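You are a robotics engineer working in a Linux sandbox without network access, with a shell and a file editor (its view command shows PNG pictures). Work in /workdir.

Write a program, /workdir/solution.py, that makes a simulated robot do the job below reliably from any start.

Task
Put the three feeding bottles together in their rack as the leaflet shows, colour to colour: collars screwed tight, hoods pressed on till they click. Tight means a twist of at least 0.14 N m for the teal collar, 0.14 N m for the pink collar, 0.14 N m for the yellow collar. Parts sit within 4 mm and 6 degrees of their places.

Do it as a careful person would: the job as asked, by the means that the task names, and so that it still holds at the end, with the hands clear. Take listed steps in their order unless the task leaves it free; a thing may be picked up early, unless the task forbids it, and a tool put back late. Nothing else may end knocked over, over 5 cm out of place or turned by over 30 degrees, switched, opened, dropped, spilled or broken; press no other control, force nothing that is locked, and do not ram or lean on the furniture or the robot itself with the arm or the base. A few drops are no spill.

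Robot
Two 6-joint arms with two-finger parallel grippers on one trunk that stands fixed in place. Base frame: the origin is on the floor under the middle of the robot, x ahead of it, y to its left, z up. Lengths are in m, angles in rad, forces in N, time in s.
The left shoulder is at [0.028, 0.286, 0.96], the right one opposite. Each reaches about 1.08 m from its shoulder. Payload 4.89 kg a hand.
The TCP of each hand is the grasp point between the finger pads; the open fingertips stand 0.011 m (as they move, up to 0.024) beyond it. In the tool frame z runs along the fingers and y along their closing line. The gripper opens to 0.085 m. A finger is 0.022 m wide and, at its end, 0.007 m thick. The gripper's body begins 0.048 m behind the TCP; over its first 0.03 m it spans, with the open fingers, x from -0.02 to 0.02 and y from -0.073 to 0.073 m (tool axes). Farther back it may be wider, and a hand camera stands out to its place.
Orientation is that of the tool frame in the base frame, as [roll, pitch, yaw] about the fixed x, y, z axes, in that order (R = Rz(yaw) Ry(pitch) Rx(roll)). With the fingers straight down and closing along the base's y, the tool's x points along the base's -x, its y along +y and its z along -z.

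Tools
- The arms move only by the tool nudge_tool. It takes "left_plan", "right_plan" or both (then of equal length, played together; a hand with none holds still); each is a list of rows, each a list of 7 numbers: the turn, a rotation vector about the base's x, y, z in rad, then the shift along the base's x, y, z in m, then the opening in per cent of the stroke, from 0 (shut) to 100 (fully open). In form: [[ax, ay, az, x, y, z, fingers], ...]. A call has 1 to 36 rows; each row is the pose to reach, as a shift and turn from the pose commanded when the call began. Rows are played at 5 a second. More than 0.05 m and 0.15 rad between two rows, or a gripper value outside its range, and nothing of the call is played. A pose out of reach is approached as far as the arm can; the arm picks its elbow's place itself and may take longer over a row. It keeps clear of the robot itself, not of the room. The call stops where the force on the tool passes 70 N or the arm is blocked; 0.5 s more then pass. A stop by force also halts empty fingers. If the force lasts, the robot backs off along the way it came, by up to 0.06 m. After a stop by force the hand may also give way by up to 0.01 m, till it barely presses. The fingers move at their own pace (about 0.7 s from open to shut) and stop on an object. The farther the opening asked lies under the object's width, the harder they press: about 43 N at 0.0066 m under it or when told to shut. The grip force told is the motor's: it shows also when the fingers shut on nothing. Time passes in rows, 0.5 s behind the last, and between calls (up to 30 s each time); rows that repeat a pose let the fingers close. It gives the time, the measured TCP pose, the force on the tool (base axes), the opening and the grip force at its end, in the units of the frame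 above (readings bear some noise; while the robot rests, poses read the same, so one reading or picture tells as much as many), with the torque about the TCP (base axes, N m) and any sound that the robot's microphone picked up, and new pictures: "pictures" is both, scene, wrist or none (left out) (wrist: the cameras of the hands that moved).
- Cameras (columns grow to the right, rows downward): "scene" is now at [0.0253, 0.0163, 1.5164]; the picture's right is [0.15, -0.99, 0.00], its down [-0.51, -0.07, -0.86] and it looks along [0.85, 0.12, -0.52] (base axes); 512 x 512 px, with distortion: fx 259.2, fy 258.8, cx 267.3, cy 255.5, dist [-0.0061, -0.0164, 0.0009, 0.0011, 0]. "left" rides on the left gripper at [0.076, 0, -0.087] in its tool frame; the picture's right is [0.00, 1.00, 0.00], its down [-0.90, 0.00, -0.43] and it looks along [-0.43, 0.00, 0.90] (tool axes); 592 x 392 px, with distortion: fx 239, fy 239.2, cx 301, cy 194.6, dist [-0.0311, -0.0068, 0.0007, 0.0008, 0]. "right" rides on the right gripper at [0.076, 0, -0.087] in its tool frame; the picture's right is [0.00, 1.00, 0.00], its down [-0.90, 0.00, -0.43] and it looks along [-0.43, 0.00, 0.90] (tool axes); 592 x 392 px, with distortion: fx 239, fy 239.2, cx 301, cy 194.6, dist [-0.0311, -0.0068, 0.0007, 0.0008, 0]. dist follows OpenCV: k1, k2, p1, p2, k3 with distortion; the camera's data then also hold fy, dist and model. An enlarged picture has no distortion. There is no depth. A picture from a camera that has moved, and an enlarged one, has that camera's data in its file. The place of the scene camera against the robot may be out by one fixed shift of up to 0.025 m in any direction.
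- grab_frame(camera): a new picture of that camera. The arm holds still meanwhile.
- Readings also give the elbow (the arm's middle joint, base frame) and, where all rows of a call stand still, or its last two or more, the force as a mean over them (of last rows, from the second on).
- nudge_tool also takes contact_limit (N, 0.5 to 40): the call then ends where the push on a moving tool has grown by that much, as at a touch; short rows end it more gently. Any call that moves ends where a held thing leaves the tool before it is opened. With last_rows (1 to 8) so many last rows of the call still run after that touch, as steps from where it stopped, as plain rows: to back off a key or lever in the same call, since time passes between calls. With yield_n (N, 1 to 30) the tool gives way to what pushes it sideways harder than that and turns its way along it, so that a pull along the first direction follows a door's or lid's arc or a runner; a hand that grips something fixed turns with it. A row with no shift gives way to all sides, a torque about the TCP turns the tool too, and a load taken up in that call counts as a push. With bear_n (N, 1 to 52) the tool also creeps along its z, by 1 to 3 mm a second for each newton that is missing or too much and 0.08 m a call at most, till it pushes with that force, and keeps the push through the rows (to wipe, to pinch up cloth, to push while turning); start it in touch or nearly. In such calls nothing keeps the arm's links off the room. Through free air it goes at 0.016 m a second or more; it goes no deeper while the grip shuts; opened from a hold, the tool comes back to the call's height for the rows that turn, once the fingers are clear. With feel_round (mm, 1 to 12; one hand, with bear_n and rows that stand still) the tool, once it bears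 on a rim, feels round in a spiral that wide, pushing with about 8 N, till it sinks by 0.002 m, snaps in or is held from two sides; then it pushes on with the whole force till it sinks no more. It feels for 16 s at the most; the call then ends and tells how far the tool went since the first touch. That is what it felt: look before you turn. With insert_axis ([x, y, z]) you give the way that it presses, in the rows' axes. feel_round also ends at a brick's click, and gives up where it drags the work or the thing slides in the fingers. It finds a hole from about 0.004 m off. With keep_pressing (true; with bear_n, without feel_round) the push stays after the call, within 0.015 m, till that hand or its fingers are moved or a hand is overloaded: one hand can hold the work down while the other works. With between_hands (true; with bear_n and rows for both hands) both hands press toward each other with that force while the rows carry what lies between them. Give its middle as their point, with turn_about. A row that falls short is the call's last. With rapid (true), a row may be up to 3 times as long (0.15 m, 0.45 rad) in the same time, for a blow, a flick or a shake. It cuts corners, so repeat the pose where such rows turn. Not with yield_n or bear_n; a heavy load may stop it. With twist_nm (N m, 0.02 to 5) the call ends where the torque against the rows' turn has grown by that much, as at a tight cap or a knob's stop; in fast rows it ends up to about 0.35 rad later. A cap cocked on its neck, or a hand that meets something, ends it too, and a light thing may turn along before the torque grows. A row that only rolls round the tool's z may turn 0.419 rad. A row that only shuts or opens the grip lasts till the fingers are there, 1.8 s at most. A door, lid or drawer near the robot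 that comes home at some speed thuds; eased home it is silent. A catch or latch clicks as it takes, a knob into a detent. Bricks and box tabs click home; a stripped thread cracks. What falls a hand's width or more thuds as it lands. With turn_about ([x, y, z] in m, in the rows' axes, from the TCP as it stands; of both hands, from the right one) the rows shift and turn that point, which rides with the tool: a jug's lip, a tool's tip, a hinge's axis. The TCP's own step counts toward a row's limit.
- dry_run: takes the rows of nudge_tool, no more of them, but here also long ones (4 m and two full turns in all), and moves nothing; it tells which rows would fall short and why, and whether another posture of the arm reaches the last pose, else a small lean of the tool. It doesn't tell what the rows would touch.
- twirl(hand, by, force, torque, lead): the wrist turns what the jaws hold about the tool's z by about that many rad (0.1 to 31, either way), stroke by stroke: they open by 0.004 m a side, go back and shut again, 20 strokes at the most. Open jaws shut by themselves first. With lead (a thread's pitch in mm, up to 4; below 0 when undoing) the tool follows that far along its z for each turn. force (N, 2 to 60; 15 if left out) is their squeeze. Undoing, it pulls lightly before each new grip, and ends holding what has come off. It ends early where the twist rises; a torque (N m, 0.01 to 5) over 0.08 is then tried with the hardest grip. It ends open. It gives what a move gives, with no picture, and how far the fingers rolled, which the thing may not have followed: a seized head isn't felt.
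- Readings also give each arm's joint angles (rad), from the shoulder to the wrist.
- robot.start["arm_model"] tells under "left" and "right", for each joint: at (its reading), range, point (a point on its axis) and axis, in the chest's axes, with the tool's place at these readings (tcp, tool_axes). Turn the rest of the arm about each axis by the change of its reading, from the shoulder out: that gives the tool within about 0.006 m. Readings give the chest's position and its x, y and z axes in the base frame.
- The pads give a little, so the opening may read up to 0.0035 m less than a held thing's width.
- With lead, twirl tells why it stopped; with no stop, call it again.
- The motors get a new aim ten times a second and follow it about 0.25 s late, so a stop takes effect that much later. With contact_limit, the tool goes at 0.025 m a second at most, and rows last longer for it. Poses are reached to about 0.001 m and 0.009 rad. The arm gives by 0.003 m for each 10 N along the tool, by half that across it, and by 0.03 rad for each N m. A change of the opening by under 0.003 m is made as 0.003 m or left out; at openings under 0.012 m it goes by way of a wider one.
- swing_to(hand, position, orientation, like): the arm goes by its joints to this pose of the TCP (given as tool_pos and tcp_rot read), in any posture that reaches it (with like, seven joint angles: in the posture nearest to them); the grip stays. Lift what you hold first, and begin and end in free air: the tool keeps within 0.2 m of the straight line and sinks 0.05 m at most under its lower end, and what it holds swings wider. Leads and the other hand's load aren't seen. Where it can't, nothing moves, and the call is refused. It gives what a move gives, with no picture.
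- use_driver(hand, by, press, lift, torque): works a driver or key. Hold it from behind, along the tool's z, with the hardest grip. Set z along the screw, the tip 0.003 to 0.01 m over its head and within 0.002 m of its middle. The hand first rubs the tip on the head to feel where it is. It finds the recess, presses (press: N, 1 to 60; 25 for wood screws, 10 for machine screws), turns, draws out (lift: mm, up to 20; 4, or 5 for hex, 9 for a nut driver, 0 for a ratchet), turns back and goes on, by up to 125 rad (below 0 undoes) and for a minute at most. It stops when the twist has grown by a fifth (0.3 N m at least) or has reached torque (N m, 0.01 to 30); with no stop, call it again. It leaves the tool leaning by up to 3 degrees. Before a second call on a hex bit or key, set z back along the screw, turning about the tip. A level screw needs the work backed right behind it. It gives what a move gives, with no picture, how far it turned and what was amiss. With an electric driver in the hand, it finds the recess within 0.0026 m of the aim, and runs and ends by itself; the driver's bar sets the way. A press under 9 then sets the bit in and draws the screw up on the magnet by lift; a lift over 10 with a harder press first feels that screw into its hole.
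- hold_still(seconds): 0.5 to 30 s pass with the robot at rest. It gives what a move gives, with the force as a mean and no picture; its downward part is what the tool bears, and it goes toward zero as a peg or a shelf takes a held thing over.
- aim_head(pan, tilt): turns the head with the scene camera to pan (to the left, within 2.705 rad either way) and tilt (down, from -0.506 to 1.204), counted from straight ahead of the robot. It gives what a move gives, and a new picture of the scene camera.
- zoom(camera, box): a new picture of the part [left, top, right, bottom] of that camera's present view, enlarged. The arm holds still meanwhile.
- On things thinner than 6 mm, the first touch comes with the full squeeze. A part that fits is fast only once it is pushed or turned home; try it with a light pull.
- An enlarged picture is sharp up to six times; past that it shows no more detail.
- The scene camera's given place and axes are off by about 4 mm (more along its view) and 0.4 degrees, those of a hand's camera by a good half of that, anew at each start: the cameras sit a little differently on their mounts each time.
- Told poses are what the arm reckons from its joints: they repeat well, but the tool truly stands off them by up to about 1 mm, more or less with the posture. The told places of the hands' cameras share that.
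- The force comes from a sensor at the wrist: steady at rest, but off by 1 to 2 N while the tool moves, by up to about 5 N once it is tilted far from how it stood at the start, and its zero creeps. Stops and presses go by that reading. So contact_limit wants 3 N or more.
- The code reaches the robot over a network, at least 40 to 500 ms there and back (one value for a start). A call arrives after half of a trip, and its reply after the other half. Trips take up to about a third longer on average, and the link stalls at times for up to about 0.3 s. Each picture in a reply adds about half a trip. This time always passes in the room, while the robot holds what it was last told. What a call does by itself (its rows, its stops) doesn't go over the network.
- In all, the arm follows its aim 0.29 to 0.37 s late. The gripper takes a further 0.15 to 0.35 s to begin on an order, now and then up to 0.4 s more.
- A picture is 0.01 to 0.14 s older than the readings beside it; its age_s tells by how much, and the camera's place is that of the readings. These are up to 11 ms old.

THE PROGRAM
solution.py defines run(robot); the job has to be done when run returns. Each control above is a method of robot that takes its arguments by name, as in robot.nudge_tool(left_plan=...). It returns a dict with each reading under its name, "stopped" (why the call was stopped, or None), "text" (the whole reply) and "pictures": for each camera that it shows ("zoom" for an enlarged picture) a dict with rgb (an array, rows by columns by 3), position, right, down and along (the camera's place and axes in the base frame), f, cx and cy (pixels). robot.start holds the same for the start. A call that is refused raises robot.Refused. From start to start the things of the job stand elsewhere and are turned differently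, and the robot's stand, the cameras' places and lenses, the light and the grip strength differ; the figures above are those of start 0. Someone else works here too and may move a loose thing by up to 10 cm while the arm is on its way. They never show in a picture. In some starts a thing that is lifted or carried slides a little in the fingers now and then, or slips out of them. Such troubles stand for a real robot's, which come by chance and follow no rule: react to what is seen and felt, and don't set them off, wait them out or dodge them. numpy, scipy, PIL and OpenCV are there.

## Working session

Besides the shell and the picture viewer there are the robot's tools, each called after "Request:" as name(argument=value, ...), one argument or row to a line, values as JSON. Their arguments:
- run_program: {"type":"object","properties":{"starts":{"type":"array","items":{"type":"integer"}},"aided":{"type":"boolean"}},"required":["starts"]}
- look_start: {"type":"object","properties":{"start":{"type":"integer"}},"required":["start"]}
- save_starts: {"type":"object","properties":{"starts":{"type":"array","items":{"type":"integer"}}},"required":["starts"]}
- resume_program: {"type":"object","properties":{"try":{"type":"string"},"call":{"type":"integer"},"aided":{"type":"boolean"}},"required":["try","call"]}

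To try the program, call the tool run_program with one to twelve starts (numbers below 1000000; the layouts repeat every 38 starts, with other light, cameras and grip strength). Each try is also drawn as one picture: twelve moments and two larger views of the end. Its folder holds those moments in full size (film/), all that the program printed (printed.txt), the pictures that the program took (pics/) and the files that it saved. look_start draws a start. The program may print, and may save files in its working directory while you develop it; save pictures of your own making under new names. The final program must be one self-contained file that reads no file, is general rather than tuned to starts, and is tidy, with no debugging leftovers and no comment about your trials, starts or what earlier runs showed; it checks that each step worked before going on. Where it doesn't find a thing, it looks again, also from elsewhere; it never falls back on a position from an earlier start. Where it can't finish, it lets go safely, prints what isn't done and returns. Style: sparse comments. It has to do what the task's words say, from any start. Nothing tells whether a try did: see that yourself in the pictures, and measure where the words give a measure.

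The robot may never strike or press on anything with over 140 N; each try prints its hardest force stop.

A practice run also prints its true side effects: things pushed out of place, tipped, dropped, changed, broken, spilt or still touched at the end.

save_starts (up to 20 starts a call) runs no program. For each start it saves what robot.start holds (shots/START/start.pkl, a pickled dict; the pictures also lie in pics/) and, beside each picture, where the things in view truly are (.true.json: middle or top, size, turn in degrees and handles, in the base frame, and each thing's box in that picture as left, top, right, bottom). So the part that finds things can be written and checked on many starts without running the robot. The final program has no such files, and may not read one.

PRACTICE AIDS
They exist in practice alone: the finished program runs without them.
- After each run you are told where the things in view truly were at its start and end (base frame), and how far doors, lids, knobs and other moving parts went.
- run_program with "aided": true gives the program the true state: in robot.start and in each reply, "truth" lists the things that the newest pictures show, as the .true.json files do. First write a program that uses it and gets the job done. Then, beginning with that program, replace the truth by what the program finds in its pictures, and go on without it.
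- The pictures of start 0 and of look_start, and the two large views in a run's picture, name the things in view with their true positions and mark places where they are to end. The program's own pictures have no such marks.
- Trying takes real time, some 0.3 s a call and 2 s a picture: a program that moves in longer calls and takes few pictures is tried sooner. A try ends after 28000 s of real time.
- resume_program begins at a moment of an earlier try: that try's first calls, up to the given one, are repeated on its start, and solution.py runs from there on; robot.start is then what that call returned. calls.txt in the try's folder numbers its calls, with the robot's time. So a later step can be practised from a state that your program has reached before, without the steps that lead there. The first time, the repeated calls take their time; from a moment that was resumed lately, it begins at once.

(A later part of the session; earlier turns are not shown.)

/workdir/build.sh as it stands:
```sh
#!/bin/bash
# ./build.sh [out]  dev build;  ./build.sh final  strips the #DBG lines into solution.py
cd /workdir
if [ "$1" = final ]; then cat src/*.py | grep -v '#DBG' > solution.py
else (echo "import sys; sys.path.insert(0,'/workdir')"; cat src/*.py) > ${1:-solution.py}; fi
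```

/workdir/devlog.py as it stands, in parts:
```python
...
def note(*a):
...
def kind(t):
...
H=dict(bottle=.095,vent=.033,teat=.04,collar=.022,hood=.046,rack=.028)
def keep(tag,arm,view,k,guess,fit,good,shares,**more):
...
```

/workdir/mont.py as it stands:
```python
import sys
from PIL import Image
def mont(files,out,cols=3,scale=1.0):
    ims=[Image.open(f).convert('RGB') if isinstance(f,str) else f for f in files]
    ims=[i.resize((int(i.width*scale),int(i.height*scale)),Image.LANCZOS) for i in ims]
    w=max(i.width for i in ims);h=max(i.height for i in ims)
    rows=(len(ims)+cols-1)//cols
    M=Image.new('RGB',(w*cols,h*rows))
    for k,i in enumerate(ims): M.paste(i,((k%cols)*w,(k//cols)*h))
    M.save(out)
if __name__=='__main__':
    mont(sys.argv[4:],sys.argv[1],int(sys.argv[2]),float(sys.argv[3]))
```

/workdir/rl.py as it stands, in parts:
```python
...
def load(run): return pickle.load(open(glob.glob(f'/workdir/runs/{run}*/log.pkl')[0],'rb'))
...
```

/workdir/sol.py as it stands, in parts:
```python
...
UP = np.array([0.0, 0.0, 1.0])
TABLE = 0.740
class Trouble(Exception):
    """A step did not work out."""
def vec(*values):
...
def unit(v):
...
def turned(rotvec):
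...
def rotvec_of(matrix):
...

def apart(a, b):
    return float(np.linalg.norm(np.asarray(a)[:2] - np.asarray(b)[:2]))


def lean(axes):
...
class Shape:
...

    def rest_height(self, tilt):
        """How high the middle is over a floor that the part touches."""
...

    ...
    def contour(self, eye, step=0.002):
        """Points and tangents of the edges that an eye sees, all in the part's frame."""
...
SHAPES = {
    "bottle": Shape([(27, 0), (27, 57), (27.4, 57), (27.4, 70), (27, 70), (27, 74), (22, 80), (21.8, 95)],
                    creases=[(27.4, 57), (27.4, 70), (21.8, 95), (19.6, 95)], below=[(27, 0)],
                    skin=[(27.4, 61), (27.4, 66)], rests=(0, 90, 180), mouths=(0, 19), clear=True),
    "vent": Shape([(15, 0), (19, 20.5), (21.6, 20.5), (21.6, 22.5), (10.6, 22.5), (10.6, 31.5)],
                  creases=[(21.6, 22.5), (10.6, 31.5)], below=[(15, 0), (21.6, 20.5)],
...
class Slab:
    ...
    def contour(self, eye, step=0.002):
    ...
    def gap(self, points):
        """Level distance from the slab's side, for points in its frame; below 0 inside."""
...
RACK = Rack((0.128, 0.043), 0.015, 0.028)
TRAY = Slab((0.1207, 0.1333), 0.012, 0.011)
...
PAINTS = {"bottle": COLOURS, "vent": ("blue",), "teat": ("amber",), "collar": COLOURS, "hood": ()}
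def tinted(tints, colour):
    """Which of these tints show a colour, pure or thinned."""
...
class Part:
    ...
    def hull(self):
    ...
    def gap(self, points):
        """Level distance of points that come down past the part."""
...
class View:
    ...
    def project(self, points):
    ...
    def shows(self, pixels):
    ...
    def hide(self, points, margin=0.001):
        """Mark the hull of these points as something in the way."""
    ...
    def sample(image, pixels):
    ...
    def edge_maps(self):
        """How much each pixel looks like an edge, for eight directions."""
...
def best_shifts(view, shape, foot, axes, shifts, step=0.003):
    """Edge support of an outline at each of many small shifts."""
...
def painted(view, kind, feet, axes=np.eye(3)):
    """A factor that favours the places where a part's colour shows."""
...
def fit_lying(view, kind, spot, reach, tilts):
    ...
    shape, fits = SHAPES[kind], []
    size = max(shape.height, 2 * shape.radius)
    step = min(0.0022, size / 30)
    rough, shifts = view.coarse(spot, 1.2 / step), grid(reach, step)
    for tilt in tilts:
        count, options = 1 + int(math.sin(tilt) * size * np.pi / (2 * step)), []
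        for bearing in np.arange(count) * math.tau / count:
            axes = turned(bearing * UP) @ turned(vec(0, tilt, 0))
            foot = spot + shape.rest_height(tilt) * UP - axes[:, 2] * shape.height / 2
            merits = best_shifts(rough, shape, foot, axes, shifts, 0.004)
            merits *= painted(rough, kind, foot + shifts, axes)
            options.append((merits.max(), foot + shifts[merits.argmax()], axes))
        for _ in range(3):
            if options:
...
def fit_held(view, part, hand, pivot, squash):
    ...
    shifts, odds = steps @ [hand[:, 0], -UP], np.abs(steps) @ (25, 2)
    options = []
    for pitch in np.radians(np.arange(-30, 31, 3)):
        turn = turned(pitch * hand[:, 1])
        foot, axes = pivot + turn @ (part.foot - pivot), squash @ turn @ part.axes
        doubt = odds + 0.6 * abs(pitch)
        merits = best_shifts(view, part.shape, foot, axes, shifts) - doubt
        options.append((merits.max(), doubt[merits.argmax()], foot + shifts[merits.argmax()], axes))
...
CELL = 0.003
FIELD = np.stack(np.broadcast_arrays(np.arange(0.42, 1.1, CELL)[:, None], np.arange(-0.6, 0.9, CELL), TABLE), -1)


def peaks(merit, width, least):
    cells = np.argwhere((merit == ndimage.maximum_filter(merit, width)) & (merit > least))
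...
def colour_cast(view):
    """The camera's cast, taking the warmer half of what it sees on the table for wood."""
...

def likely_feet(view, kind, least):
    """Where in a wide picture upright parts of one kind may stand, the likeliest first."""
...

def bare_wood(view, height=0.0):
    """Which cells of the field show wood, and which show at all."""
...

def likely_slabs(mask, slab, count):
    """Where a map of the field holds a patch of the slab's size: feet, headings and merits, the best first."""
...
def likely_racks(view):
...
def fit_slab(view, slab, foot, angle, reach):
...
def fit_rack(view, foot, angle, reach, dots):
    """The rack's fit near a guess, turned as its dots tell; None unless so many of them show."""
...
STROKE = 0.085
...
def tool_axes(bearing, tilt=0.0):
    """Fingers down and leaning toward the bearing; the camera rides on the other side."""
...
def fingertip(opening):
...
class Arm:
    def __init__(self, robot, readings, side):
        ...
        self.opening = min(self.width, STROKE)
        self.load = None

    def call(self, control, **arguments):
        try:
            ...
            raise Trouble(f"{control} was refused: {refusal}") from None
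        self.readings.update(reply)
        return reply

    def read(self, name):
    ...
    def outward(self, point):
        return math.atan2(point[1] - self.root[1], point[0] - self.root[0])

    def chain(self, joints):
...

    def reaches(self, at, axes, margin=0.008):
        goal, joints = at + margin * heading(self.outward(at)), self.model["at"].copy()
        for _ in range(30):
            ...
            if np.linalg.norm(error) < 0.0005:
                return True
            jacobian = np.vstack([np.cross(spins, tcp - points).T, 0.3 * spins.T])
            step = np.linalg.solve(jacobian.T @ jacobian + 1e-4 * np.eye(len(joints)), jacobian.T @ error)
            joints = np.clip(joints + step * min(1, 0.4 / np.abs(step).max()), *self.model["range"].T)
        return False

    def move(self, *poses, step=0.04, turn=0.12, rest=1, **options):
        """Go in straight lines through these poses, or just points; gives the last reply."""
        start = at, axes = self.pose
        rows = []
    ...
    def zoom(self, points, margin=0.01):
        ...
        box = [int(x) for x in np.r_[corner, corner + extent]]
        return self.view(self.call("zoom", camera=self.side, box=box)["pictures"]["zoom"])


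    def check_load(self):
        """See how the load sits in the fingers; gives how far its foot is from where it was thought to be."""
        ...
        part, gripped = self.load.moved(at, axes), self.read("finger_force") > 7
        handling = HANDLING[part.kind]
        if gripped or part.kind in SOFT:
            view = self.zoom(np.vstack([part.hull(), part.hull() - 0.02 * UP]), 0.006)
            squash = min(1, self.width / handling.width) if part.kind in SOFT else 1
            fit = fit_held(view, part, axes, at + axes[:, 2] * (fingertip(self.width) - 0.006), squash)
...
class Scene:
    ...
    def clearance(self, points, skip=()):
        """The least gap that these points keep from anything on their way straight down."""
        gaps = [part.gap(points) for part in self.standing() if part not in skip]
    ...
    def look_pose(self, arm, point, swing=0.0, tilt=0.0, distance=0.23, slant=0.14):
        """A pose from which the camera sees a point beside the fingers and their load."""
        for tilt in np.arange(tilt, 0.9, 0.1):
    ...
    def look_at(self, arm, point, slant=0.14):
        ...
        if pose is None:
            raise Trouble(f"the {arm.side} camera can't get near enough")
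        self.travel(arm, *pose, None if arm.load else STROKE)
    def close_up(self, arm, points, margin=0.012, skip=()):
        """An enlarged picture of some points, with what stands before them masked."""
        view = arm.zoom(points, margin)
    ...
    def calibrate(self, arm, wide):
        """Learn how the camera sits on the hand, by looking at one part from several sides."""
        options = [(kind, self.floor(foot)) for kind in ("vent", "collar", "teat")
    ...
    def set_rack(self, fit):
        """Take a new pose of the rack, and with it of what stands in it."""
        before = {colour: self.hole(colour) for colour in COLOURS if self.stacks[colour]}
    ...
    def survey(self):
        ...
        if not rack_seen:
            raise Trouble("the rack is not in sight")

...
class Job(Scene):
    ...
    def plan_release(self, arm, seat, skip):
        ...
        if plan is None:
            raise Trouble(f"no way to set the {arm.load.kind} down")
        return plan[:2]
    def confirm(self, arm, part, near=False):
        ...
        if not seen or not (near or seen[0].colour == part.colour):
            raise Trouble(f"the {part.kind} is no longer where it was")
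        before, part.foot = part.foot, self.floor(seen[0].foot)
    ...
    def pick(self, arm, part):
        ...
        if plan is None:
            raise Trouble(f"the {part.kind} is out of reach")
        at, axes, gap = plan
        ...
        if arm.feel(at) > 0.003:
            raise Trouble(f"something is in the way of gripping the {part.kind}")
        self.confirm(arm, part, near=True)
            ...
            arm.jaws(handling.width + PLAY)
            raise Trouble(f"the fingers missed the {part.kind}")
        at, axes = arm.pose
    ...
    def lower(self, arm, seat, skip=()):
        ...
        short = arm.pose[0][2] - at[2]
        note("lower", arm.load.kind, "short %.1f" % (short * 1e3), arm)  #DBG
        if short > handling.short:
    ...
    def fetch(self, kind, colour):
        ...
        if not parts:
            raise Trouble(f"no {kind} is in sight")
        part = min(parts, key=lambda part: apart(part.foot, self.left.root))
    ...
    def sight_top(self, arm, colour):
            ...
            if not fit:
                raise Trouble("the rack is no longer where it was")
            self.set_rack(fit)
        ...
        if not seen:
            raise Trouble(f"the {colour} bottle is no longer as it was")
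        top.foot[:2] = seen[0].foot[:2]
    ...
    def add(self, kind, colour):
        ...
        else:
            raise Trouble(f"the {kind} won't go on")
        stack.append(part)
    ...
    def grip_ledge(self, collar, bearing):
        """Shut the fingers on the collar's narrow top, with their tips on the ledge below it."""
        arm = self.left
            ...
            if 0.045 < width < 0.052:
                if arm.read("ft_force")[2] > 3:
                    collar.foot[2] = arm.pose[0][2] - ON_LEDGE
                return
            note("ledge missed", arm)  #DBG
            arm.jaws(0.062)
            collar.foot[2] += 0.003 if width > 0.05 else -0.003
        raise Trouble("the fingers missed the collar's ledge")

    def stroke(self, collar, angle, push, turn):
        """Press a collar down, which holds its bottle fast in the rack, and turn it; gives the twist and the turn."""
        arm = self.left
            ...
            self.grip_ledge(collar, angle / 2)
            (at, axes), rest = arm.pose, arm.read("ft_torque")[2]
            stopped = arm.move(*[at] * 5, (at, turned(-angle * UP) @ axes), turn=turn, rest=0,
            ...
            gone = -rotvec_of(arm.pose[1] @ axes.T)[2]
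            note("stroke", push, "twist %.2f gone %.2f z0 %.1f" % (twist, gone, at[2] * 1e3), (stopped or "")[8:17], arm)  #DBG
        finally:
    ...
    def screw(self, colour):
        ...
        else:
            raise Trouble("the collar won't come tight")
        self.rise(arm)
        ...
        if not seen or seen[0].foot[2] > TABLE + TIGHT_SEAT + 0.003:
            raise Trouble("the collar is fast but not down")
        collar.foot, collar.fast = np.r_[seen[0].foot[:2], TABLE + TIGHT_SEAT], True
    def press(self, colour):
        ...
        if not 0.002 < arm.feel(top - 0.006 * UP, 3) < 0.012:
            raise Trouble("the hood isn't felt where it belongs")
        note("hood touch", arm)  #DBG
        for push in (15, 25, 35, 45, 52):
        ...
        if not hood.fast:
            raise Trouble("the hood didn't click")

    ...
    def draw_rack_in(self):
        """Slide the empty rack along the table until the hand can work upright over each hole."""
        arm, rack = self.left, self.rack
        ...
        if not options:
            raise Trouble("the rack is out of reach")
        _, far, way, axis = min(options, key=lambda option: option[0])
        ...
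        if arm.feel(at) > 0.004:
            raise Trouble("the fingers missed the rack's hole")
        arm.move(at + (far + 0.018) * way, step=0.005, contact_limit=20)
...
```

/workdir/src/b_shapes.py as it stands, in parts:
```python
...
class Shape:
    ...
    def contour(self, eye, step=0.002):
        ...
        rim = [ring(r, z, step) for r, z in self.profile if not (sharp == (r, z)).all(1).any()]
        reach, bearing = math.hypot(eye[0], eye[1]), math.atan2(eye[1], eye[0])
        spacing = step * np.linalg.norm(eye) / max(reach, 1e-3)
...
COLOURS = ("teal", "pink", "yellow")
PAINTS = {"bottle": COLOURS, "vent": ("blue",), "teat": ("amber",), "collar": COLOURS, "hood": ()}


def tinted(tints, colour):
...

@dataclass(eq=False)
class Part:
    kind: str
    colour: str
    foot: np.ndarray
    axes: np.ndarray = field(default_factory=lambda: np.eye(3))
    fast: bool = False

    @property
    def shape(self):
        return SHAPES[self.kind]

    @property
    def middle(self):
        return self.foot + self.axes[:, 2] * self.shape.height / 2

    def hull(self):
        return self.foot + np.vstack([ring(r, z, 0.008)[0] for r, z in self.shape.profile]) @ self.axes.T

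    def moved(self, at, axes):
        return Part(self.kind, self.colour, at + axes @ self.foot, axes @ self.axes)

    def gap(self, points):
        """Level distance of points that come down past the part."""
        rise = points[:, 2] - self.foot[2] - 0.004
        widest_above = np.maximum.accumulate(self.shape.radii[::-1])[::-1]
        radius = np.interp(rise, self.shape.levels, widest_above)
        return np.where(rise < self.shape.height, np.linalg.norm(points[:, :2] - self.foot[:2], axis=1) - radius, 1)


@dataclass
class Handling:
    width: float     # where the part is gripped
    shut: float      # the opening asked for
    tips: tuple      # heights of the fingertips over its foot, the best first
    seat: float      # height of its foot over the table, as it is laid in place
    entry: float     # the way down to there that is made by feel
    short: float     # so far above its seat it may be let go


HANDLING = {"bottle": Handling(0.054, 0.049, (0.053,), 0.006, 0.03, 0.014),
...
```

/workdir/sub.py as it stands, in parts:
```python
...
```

```bash
cd /workdir && python3 - <<'E'
from sub import sub
sub('d_','''def likely_slabs(''','''def clutter(view):
    """For each cell of the field, how much the picture shows edges of all directions there."""
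    cells = view.project(FIELD + 0.02 * UP)
    edges = [view.sample(edges ** 2 * (view.hidden == 0), cells) * view.shows(cells) for edges in view.edge_maps()]
    edges = ndimage.gaussian_filter(np.array(edges), (0, 5, 5))
    return np.sqrt(edges[:4] * edges[4:]).mean(0), view.shows(cells)


def likely_slabs(''')
sub('d_','np.arange(-0.6, 0.9, CELL)','np.arange(-0.6, 1.0, CELL)')
E
./build.sh sol.py; cat > ce.py <<'E'
from rl import *
ims=[]
for r in sys.argv[1:]:
    W=[e for e in load(r) if e['tag']=='wide']; tot=0; cnt=0; votes=0; fallen={}
    for e in W:
        v=view(e)
        wood,shown=bare_wood(v); votes=votes+2*wood-shown*1.
        for t in e['truth']:
            k=devlog.kind(t)
            if k in KINDS:
                if t['tilt']<4: v.hide(Part(k,None,np.array(t['centre'])-UP*devlog.H[k]/2).hull(),.004)
                elif t['centre'][2]>.7: fallen[tuple(np.round(t['centre'],2))]=k
        f,a=e['rack']; top=f+RACK.contour(None)[0]@a.T; v.hide(np.vstack([top,top-RACK.height*UP]),.004)
        c,s=clutter(v); tot=tot+c; cnt=cnt+ndimage.gaussian_filter(s*1.,5)
    ground=ndimage.median_filter(votes,3)>0
    for f,a in e['trays']: ground|=TRAY.gap((FIELD-f)@a)<.01
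    near=ndimage.gaussian_filter(ground*1.,15)
    m=tot/np.maximum(cnt,.5)*np.clip(near/.5,0,1)**3
    P=peaks(m,17,.005)[:14]
    out=[]
    for p in P:
        d=min(fallen,key=lambda c:apart(c,FIELD[p])); out.append(f"{m[p]:.3f}:"+(f"{fallen[d]}{apart(d,FIELD[p])*1e3:.0f}" if apart(d,FIELD[p])<.05 else '-'))
    print(r,len(fallen),*out)
    im=cv2.applyColorMap(np.clip(m/.08*255,0,255).astype(np.uint8),cv2.COLORMAP_VIRIDIS)[...,::-1].copy()
    for c in fallen: cv2.circle(im,tuple(np.rint((np.array(c)-FIELD[0,0])[1::-1]/CELL).astype(int)),10,(255,0,0),1)
    ims.append(Image.fromarray(im[::-1,::-1].copy()))
mont(ims,'v/a.png',2,1.3)
E
python3 ce.py 025_start8 025_start11
```

```text
025_start8 6 0.200:teat19 0.196:collar17 0.188:teat1 0.180:vent42 0.176:vent25 0.172:vent32 0.170:- 0.170:- 0.169:- 0.166:- 0.166:- 0.166:- 0.165:- 0.164:bottle42
025_start11 5 0.208:teat9 0.181:- 0.180:vent4 0.180:collar37 0.178:bottle28 0.176:- 0.172:- 0.169:- 0.167:- 0.165:- 0.164:- 0.161:bottle48 0.160:- 0.157:bottle43
```

View /workdir/v/a.png

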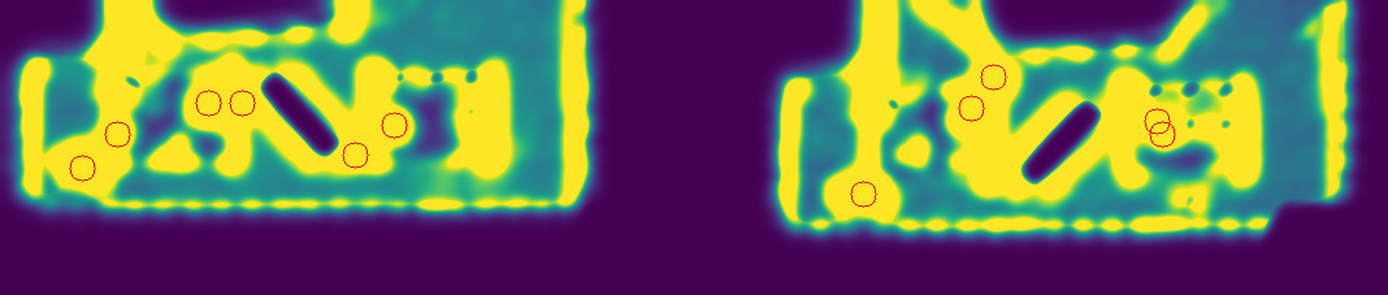

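```bash
cd /workdir && python3 - <<'E'
from sub import sub
s=open('src/d_find.py').read()
a=s.index('def clutter('); b=s.index('def likely_slabs(')
s=s[:a]+s[b:]
a=s.index('def likely_feet('); b=s.index('def bare_wood(')
s=s[:a]+'''def likely_spots(view, kind, least, tilts=(0,)):
    """Where in a wide picture parts of one kind may rest at these tilts: spots and merits, the likeliest first."""
    shape, merit = SHAPES[kind], np.zeros(FIELD.shape[:2])
    middles = FIELD + shape.rest_height(tilts[0]) * UP
    worth, tints = view.shows(view.project(middles)), view.tints(middles)
    if PAINTS[kind]:
        stained = np.any([tinted(tints, colour) for colour in PAINTS[kind]], 0) & worth
        worth &= ndimage.maximum_filter(stained, 25)
    poses = [pose for tilt in tilts for pose in shape.poses(tilt, 0.005)]
    for i, j in itertools.product(*(range(0, n, 16) for n in merit.shape)):
        tile = np.s_[i:i + 16, j:j + 16]
        for foot, axes in poses if worth[tile].any() else ():
            feet = FIELD[tile] + 0.003 * UP + foot
            middle = feet.mean((0, 1))
            support = best_shifts(view, shape, middle, axes, (feet - middle).reshape(-1, 3), 0.005)
            support = support.reshape(feet.shape[:2]) * worth[tile] * painted(view, kind, feet, axes)
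            merit[tile] = np.maximum(merit[tile], support)
    return [(FIELD[p], merit[p]) for p in peaks(merit, 15, least)]


'''+s[b:]
open('src/d_find.py','w').write(s)
sub('b_','''    def rest_height(self, tilt):''','''    def poses(self, tilt, step):
        """The foot and axes at each heading, for a part that rests at a tilt with its middle over the origin."""
        count = 1 + int(math.sin(tilt) * max(self.height, 2 * self.radius) * np.pi / step)
        turns = [turned(math.tau * k / count * UP) @ turned(vec(0, tilt, 0)) for k in range(count)]
        return [(self.rest_height(tilt) * UP - axes[:, 2] * self.height / 2, axes) for axes in turns]

    def rest_height(self, tilt):''')
sub('c_','''    size = max(shape.height, 2 * shape.radius)
    step = min(0.0022, size / 30)
''','''    step = min(0.0022, shape.radius / 15)
''')
sub('c_','''        count, options = 1 + int(math.sin(tilt) * size * np.pi / (2 * step)), []
        for bearing in np.arange(count) * math.tau / count:
            axes = turned(bearing * UP) @ turned(vec(0, tilt, 0))
            foot = spot + shape.rest_height(tilt) * UP - axes[:, 2] * shape.height / 2
            merits = best_shifts(rough, shape, foot, axes, shifts, 0.004)
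            merits *= painted(rough, kind, foot + shifts, axes)
            options.append((merits.max(), foot + shifts[merits.argmax()], axes))
''','''        options = []
        for foot, axes in shape.poses(tilt, 2 * step):
            feet = spot + foot + shifts
            merits = best_shifts(rough, shape, spot + foot, axes, shifts, 0.004) * painted(rough, kind, feet, axes)
            options.append((merits.max(), feet[merits.argmax()], axes))
''')
sub('c_','step = min(0.0022, shape.radius / 15)','step = shape.radius / 14')
s=open('src/f_scene.py').read().replace('likely_feet','likely_spots'); open('src/f_scene.py','w').write(s)
E
sed -i 's/likely_feet/likely_spots/g' we.py
./build.sh sol.py; cat > ce.py <<'E'
from rl import *
import time
for r in sys.argv[2:]:
    W=[e for e in load(r) if e['tag']=='wide']
    fallen={tuple(np.round(t['centre'],3)):devlog.kind(t) for e in W for t in e['truth'] if devlog.kind(t) in KINDS and t['tilt']>3 and t['centre'][2]>.7}
    for kind in sys.argv[1].split(','):
      print(r,kind,[c[:2] for c in fallen if fallen[c]==kind][-2:])
      for e in W:
        v=view(e)
        for t in e['truth']:
            k=devlog.kind(t)
            if k in KINDS and t['tilt']<4: v.hide(Part(k,None,np.array(t['centre'])-UP*devlog.H[k]/2).hull(),.002)
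        t0=time.time(); P=likely_spots(v,kind,.2,SHAPES[kind].rests[1:])[:6]; out=[]
        for p,m in P:
            d=min(fallen,key=lambda c:apart(c,p)); out.append(f"{m:.2f}:"+(f"{fallen[d][0]}{apart(d,p)*1e3:.0f}" if apart(d,p)<.05 else '-'))
        print('  ',*out,'%.0fs'%(time.time()-t0))
E
(python3 ce.py bottle,vent,collar 025_start8 > /tmp/a.txt &  python3 ce.py bottle,vent,collar 025_start11 > /tmp/b.txt; wait); cat /tmp/a.txt /tmp/b.txt | sed 's/np.float64//g'
```

```text
025_start8 bottle [((0.712), (0.812)), ((0.865), (0.519))]
   0.56:c11 0.33:- 0.32:- 0.30:- 0.30:- 0.29:t35 19s
   0.61:b4 0.59:b1 0.54:c4 0.47:- 0.43:c32 0.41:- 49s
   0.57:b7 0.51:c16 0.41:b35 0.38:c47 0.38:- 0.34:- 37s
   0.61:b4 0.58:b1 0.44:c25 0.39:t33 0.38:- 0.38:b30 37s
   0.57:b11 0.56:c9 0.39:- 0.38:- 0.33:- 0.24:- 29s
   0.58:b3 0.52:c7 0.51:c26 0.43:- 0.42:- 0.36:- 43s
025_start8 vent [((0.857), (0.437))]
   0s
   0.86:v2 0.29:- 2s
   0.84:v3 0.29:- 0.24:- 3s
   0.71:v2 2s
   0.80:v5 0.31:- 0.24:- 3s
   0.90:v3 0.23:- 2s
025_start8 collar [((0.811), (0.091))]
   0.86:c2 0.36:- 0.30:- 0.29:- 0.28:t11 0.28:- 5s
   0.83:c1 0.70:- 0.58:- 0.56:- 0.54:b2 0.53:b4 12s
   0.90:c1 0.58:b3 0.57:c35 0.40:- 0.38:- 0.37:- 8s
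   0.72:- 0.70:c1 0.65:- 0.48:b17 0.47:b2 0.42:- 8s
   0.88:c1 0.61:c35 0.45:b3 0.36:- 0.33:- 0.30:- 6s
   0.89:c4 0.65:- 0.59:b23 0.56:- 0.52:- 0.45:- 9s
025_start11 bottle [((0.647), (0.614)), ((0.847), (0.364))]
   0.41:c19 0.40:c20 0.33:- 0.31:- 0.30:- 0.30:- 34s
   0.60:b1 0.49:b34 0.46:- 0.46:- 0.44:- 0.43:b20 38s
   0.64:b2 0.44:- 0.44:c10 0.43:b3 0.43:b35 0.41:- 48s
   0.65:b2 0.64:b1 0.52:b31 0.50:- 0.45:- 0.39:- 30s
   0.51:b3 0.44:t15 0.41:b11 0.41:b34 0.39:- 0.39:- 36s
   0.63:b1 0.47:b35 0.47:- 0.42:- 0.39:- 0.37:- 36s
025_start11 vent [((0.92), (0.307))]
   0.66:v2 2s
   0.65:v3 0.24:- 3s
   0.63:v2 0.37:- 0.24:- 0.24:b32 0.23:- 0.20:- 3s
   0.64:v5 2s
   0.52:v11 0.26:- 0.26:- 0.21:- 0.21:- 0.20:- 3s
   0.63:v1 0.28:- 0.27:b33 0.23:- 2s
025_start11 collar [((0.82), (-0.067))]
   0.63:c1 0.40:t27 0.37:- 0.35:- 0.33:- 0.30:- 8s
   0.65:- 0.65:- 0.54:b7 0.54:- 0.48:b4 0.43:b25 9s
   0.68:c3 0.64:- 0.61:- 0.56:- 0.56:- 0.53:- 11s
   0.76:- 0.76:- 0.76:- 0.73:- 0.71:- 0.63:- 8s
   0.61:c5 0.48:- 0.45:- 0.43:- 0.41:b39 0.39:b17 9s
   0.66:- 0.64:- 0.63:- 0.63:- 0.59:- 0.58:- 9s
```

```bash
cd /workdir && python3 - <<'E'
from rl import *
W=[e for e in load('025_start11') if e['tag']=='wide']
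ims=[]
for i in (1,3,5):
    im=cv2.imdecode(W[i]['png'],1); im=cv2.resize(im[120:392,300:592],None,fx=2,fy=2,interpolation=cv2.INTER_CUBIC)
    for x in range(300,592,20): cv2.line(im,((x-300)*2,0),((x-300)*2,8),(255,0,0)); cv2.putText(im,str(x),((x-300)*2-10,20),0,.35,(255,0,0))
    for y in range(140,392,20): cv2.line(im,(0,(y-120)*2),(8,(y-120)*2),(255,0,0)); cv2.putText(im,str(y),(10,(y-120)*2+4),0,.35,(255,0,0))
    ims.append(Image.fromarray(im))
mont(ims,'v/a.png',3,1)
E
```

```text
(no output)
```

View /workdir/v/a.png

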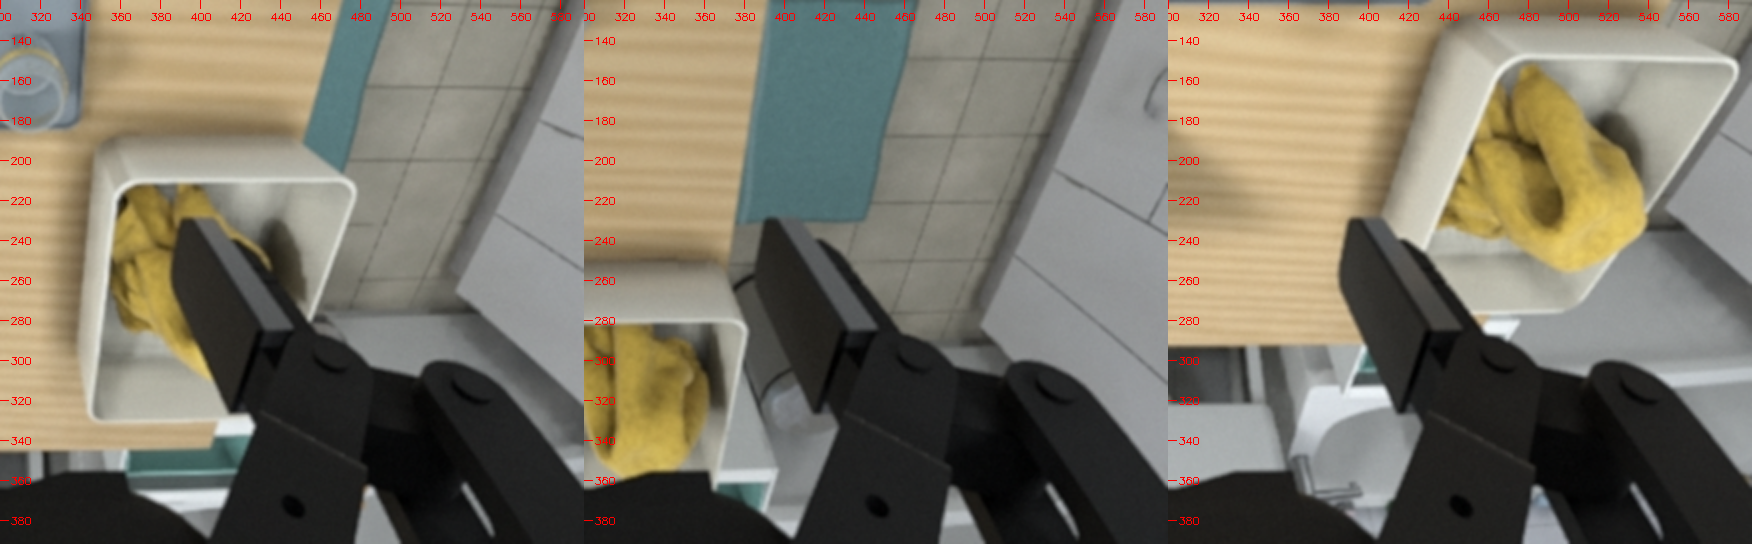

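```bash
cd /workdir && python3 - <<'E'
from rl import *
W=[e for e in load('025_start11') if e['tag']=='wide']
V=[view(W[i]) for i in (1,3,5)]
def tri(obs):
    r=optimize.least_squares(lambda x:np.concatenate([v.project(x)-p for v,p in obs]),vec(.95,.8,.8)); return np.round(r.x,3),np.round(r.fun,1)
print(tri(list(zip(V,[(476,212),(380,282),(583,150)]))))
print(tri([(V[0],(361,213)),(V[2],(470,152))]))
# leaflet corners in the same pictures (montage coordinates / .85)
W=[e for e in load('025_start11') if e['tag']=='wide']
V=[view(e) for e in W]
print(tri([(V[2],((1306-1006)/.85,(847-666)/.85)),(V[5],((1231-1006)/.85,(1130-999)/.85)),(V[1],((667-503)/.85,(848-666)/.85))]))
E
```

```text
(array([0.925, 0.789, 0.822]), array([ 0. , -1. , -1. , -1.8,  0.8,  2.5]))
(array([0.926, 0.611, 0.825]), array([ 0.1,  0.3, -0.1, -0.3]))
(array([0.969, 0.319, 0.749]), array([ 0.1,  0.3,  0.1,  1. , -0.2, -1.3]))
```

```bash
cd /workdir
python3 - <<'E'
import glob,re,numpy as np,collections
D=collections.defaultdict(list)
for d in sorted(glob.glob('runs/023_*')+glob.glob('runs/024_*')):
    L=open(d+'/notes.txt').read().split('\n')
    for a,b in zip(L,L[1:]):
        if 'seated' in b:
            k=a.split()[3]; s=re.search(r' s([\d.]+) v([\d.]+)',a)
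            m=re.search(r'seated \[(.*)\]',b)
            if not m: print(d,a,b); continue
            D[k].append([float(x) for x in m[1].split()]+[float(s[1]),float(s[2])])
for k,v in D.items():
    v=np.array(v); print(k,len(v),'min',v.min(0),'max',v.max(0),'mean',v.mean(0).round(2))
D=collections.defaultdict(list)
for d in sorted(glob.glob('runs/023_*')+glob.glob('runs/024_*')):
    for m in re.finditer(r'lower (\w+) short (\S+)',open(d+'/notes.txt').read()): D[m[1]].append(float(m[2]))
for k,v in D.items(): print(k,np.percentile(v,[0,25,50,75,90,100]))
E
```

```text
bottle 29 min [-0.7  -0.5  -1.    0.74  1.  ] max [ 1.9   0.7  -0.1   0.81  1.  ] mean [ 0.28  0.09 -0.49  0.78  1.  ]
vent 27 min [-0.5  -0.5  -0.2   0.91  0.96] max [0.9  0.8  0.7  0.96 0.98] mean [ 0.14 -0.01  0.35  0.94  0.97]
teat 26 min [-0.8  -0.5  -0.6   0.86  1.  ] max [0.6  0.9  0.4  0.95 1.  ] mean [-0.18  0.1  -0.02  0.91  1.  ]
collar 24 min [-0.7  -2.2  -0.2   0.77  1.  ] max [2.5  1.6  1.   0.91 1.  ] mean [ 1.11 -0.47  0.33  0.86  1.  ]
hood 20 min [-1.   -0.6  -0.6   0.75  0.99] max [0.7  0.5  0.5  0.85 1.  ] mean [-0.14 -0.01  0.01  0.81  1.  ]
bottle [-0.4  0.   0.2  0.4  0.6  5.3]
vent [-0.1   0.3   0.4   0.55  0.74  1.8 ]
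teat [-1.2   -0.725 -0.55  -0.3   -0.1    0.2  ]
collar [-0.1   0.4   0.7   1.3   1.66  5.7 ]
hood [-1.5  -0.7  -0.3   0.6   0.88  1.2 ]
```

```bash
cd /workdir && python3 - <<'E'
from sub import sub
# ---- shapes
s=open('src/b_shapes.py').read()
a=s.index('@dataclass(eq=False)\nclass Part')
s=s[:a]+'''@dataclass(eq=False)
class Part:
    kind: str
    colour: str
    foot: np.ndarray
    axes: np.ndarray = field(default_factory=lambda: np.eye(3))
    fast: bool = False

    @property
    def shape(self):
        return SHAPES[self.kind]

    @property
    def middle(self):
        return self.foot + self.axes[:, 2] * self.shape.height / 2

    @property
    def tilt(self):
        return lean(self.axes)

    @property
    def spot(self):
        """The place on the floor under its middle."""
        return self.middle - self.shape.rest_height(self.tilt) * UP

    @property
    def top(self):
        return self.middle[2] + self.shape.rest_height(np.pi - self.tilt)

    def hull(self):
        return self.foot + np.vstack([ring(r, z, 0.008)[0] for r, z in self.shape.profile]) @ self.axes.T

    def moved(self, at, axes):
        return Part(self.kind, self.colour, at + axes @ self.foot, axes @ self.axes)

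    def gap(self, points):
        """Level distance of points that come down past the part."""
        shape, tilt = self.shape, self.tilt
        if tilt:
            corner = shape.radius * abs(math.cos(tilt))
            shadow = Slab((shape.height / 2 * math.sin(tilt) + corner, shape.radius), corner, 0)
            gap = shadow.gap((points - self.middle) @ turned(bearing_of(self.axes[:, 2]) * UP))
        else:
            widest_above = np.maximum.accumulate(shape.radii[::-1])[::-1]
            radius = np.interp(points[..., 2] - self.foot[2] - 0.004, shape.levels, widest_above)
            gap = np.linalg.norm((points - self.foot)[..., :2], axis=-1) - radius
        return np.where(points[..., 2] < self.top + 0.004, gap, 1)


@dataclass
class Grip:
    width: float     # of the part, where it is gripped
    shut: float      # the opening asked for
    levels: tuple    # heights over its foot, the best first


@dataclass
class Handling:
    along: Grip      # from its top; the levels are those of the fingertips
    across: Grip     # when it has fallen; the levels are those of the contact
    seat: float      # height of its foot over the table, as it is laid in place
    entry: float     # the way down to there that is made by feel
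    short: float     # so far above its seat it may be let go
    rights: float    # let go at this tilt, it still comes to stand


HANDLING = {
    "bottle": Handling(Grip(0.054, 0.049, (0.053,)), Grip(0.054, 0.049, (0.045, 0.063)), 0.006, 0.03, 0.014, 0.1),
    "vent": Handling(Grip(0.021, 0.016, (0.0245,)), Grip(0.0432, 0.038, (0.0215,)), 0.0805, 0.026, 0.006, 0.2),
    "teat": Handling(Grip(0.0324, 0.0285, (0.004,)), Grip(0.0434, 0.039, (0.001,)), 0.1035, 0.018, 0.011, 0.55),
    "collar": Handling(Grip(0.055, 0.049, (0.002, 0.0055, 0.009)), Grip(0.055, 0.049, (0.008,)),
                       0.095, 0.05, 0.003, 0.55),
    "hood": Handling(Grip(0.054, 0.050, (0.012,)), Grip(0.054, 0.050, (0.016,)), 0.107, 0.042, 0.005, 0.3),
}
SOFT = ("teat", "hood")

'''
open('src/b_shapes.py','w').write(s)
sub('a_','''def apart(''','''def bearing_of(v):
    return math.atan2(v[1], v[0])


def wrapped(angle):
    return (angle + np.pi) % math.tau - np.pi


def apart(''')
sub('b_','math.atan2(eye[1], eye[0])','bearing_of(eye)')
# ---- arm
sub('e_','''        self.load = None

    def call''','''        self.load, self.grip, self.sounds = None, None, ""

    def call''')
sub('e_','''        self.readings.update(reply)
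''','''        self.readings.update(reply)
        self.sounds += str(reply.get("heard") or "")
''')
sub('e_','''        return math.atan2(point[1] - self.root[1], point[0] - self.root[0])
''','''        return bearing_of(point - self.root)

    def swing(self, at, axes):
        """How far the hand is turned from facing outward."""
        return wrapped(bearing_of(axes[:, 1]) - np.pi / 2 - self.outward(at))
''')
sub('e_','''    def reaches(self, at, axes, margin=0.008):
''','''    def wrist(self, at, axes, margin=0.008):
        """Where the wrist's joints are at a pose; None if that is out of reach."""
''')
sub('e_','''                return True
            jacobian''','''                return points[4:]
            jacobian''')
sub('e_','''*self.model["range"].T)
        return False
''','''*self.model["range"].T)
        return None

    def reaches(self, at, axes, margin=0.008):
        return self.wrist(at, axes, margin) is not None
''')
sub('e_','''["zoom"])


    def check_load''','''["zoom"])

    def check_load''')
sub('e_','''        handling = HANDLING[part.kind]
''','')
sub('e_','self.width / handling.width','self.width / self.grip.width')
sub('d_','''def likely_spots(view, kind, least, tilts=(0,)):''','''def likely_spots(view, kind, least, tilts=(0,), colours=COLOURS, region=True):''')
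sub('d_','''    worth, tints = view.shows(view.project(middles)), view.tints(middles)
    if PAINTS[kind]:
        stained = np.any([tinted(tints, colour) for colour in PAINTS[kind]], 0) & worth
''','''    worth, tints = view.shows(view.project(middles)) & region, view.tints(middles)
    if PAINTS[kind]:
        stained = np.any([tinted(tints, c) for c in (colours if kind in CODED else PAINTS[kind])], 0) & worth
''')
sub('b_','''"collar": COLOURS, "hood": ()}
''','''"collar": COLOURS, "hood": ()}
KINDS, CODED = tuple(PAINTS), ("bottle", "collar")
''')
sub('d_','''def peaks(''','''def cells_of(points):
    return tuple(np.clip(np.rint((points - FIELD[0, 0])[..., :2] / CELL), 0, vec(*FIELD.shape[:2]) - 1).astype(int).T)


def peaks(''')
E
cat > src/f_scene.py <<'E'


# ---------------------------------------------------------------- what is known of the table

GOOD_FIT = {"bottle": 0.36, "vent": 0.6, "teat": 0.55, "collar": 0.55, "hood": 0.45}
GOOD_TILTED_FIT = {"bottle": 0.36, "vent": 0.45, "teat": 0.47, "collar": 0.47, "hood": 0.45}
SEATED_FIT = 0.6
STATIONS = [[("right", 0.82, -0.17), ("left", 0.82, 0.52), ("left", 0.82, 0.22)],
            [("right", 0.68, -0.3), ("right", 0.8, 0.0), ("left", 0.68, 0.65), ("left", 0.66, 0.15),
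             ("left", 0.88, 0.38)]]


@dataclass
class Sighting:
    part: Part
    view: View
    fit: Fit


class Scene:
    def __init__(self, robot):
        readings = dict(robot.start)
        self.arms = self.left, self.right = [Arm(robot, readings, side) for side in ("left", "right")]
        self.loose, self.trays, self.rack = [], [], None
        self.stacks = {colour: [] for colour in COLOURS}
        self.room = np.zeros(FIELD.shape[:2])

    def standing(self):
        return self.loose + [part for stack in self.stacks.values() for part in stack]

    def missing(self, kind):
        """The colours, in number at least, of which no part of this kind is accounted for."""
        known = [part.colour for part in self.standing() + [arm.load for arm in self.arms if arm.load]
                 if part.kind == kind]
        return [c for c in COLOURS if c not in known] if kind in CODED else COLOURS[len(known):]

    def hole(self, colour):
        return self.rack.foot + self.rack.axes @ RACK.holes[colour]

    def off_rack(self, points):
        return RACK.gap((points - self.rack.foot) @ self.rack.axes)

    def off_trays(self, points):
        return np.min([TRAY.gap((points - tray.foot) @ tray.axes) for tray in self.trays]
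                      + [np.ones(np.shape(points)[:-1])], 0)

    def floor(self, point):
        return vec(point[0], point[1], TABLE + TRAY_FLOOR * (self.off_trays(point) < 0))

    def clearance(self, points, skip=()):
        """The least gap that these points keep from anything on their way straight down."""
        heights, lowest = points[:, 2] - TABLE, points[points[:, 2].argmin()]
        if lowest[2] < self.floor(lowest)[2] + 0.001:
            return -0.02
        gaps = [part.gap(points) for part in self.standing() if part not in skip]
        gaps.append(np.where(heights < TRAY.height + 0.0015, np.abs(self.off_trays(points) + 0.0005) - 0.0025, 1))
        gaps.append(np.where(heights < RACK.height + 0.0015, self.off_rack(points), 1))
        return float(np.min(gaps))

    def headroom(self, arm, at, axes):
        """How far the hand must rise from a pose to pass over everything, with more to spare while a part is lost."""
        tallest = max([part.top for part in self.standing()] + [TABLE + 0.102])
        spare = 0.028 if arm.load else 0.05 if any(self.missing(kind) for kind in KINDS) else 0.02
        points = np.vstack([hand_points(arm.opening)] + ([arm.load.hull()] if arm.load else []))
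        return max(0.0, tallest + spare - (at + points @ axes.T)[:, 2].min())

    def rise(self, arm):
        at, axes = arm.pose
        way = self.headroom(arm, at, axes)
        if way > 0.002:
            arm.glide(at + way * UP, step=0.02, rest=0)

    def carry(self, arm, at, axes):
        """Go to a pose up in the air, without turning the wrist the wrong way round."""
        (now, now_axes), swing = arm.pose, arm.swing(*arm.pose)
        if abs(swing - arm.swing(at, axes)) > 2.4:
            arm.glide(((now + at) / 2, turned(-swing * UP) @ now_axes), step=0.03, rest=0)
        arm.glide((at, axes), step=0.03)

    def park(self, arm):
        place = vec(0.52, math.copysign(0.44, arm.root[1]), TABLE + 0.31)
        if np.linalg.norm(arm.pose[0] - place) > 0.02:
            self.rise(arm)
            self.carry(arm, place, tool_axes(0))

    def travel(self, arm, at, axes, opening=None):
        """Go over everything and down to a pose; the fingers take a new opening only up there."""
        self.park(self.right if arm is self.left else self.left)
        self.rise(arm)
        arm.opening = arm.opening if opening is None else opening
        way = self.headroom(arm, at, axes)
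        self.carry(arm, at + way * UP, axes)
        if way > 0.001 and arm.feel(at) > 0.004:
            raise Trouble(f"something is in the way of the {arm.side} hand")

    def look_pose(self, arm, point, swing=0.0, tilt=0.0, distance=0.23, slant=0.14):
        """A pose from which the camera sees a point beside the fingers and their load."""
        for tilt in np.arange(tilt, 0.9, 0.1):
            axes = tool_axes(arm.outward(point) + swing, tilt)
            ray = axes @ unit(vec(-slant, 0, 1))
            at = point - distance * ray - axes @ arm.eye
            at = at + ray * self.headroom(arm, at, axes) / ray[2]
            if arm.reaches(at, axes):
                return at, axes
        return None

    def look_at(self, arm, point, slant=0.14):
        pose = self.look_pose(arm, point, slant=slant)
        if pose is None:
            raise Trouble(f"the {arm.side} camera can't get near enough")
        self.travel(arm, *pose, None if arm.load else STROKE)

    def close_up(self, arm, points, margin=0.012, skip=()):
        """An enlarged picture of some points, with what stands before them masked."""
        view = arm.zoom(points, margin)
        depth = np.linalg.norm(points.mean(0) - view.at)
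        for part in self.standing() + ([arm.load.moved(*arm.pose)] if arm.load else []):
            if part not in skip and np.linalg.norm(part.middle - view.at) < depth + 0.005:
                view.hide(part.hull())
        return view

    def inspect(self, arm, guess, reach=0.012, skip=(), near=False, depth=0.0, tilts=()):
        """What an enlarged picture shows of a part near a guess, or near it at other tilts; None if nothing.

        Near: the part is known to be there, and the fingers may hide some of it.
        """
        kind, shape = guess.kind, guess.shape
        view = self.close_up(arm, guess.hull(), reach + 0.008 * (len(tilts) > 0), skip)
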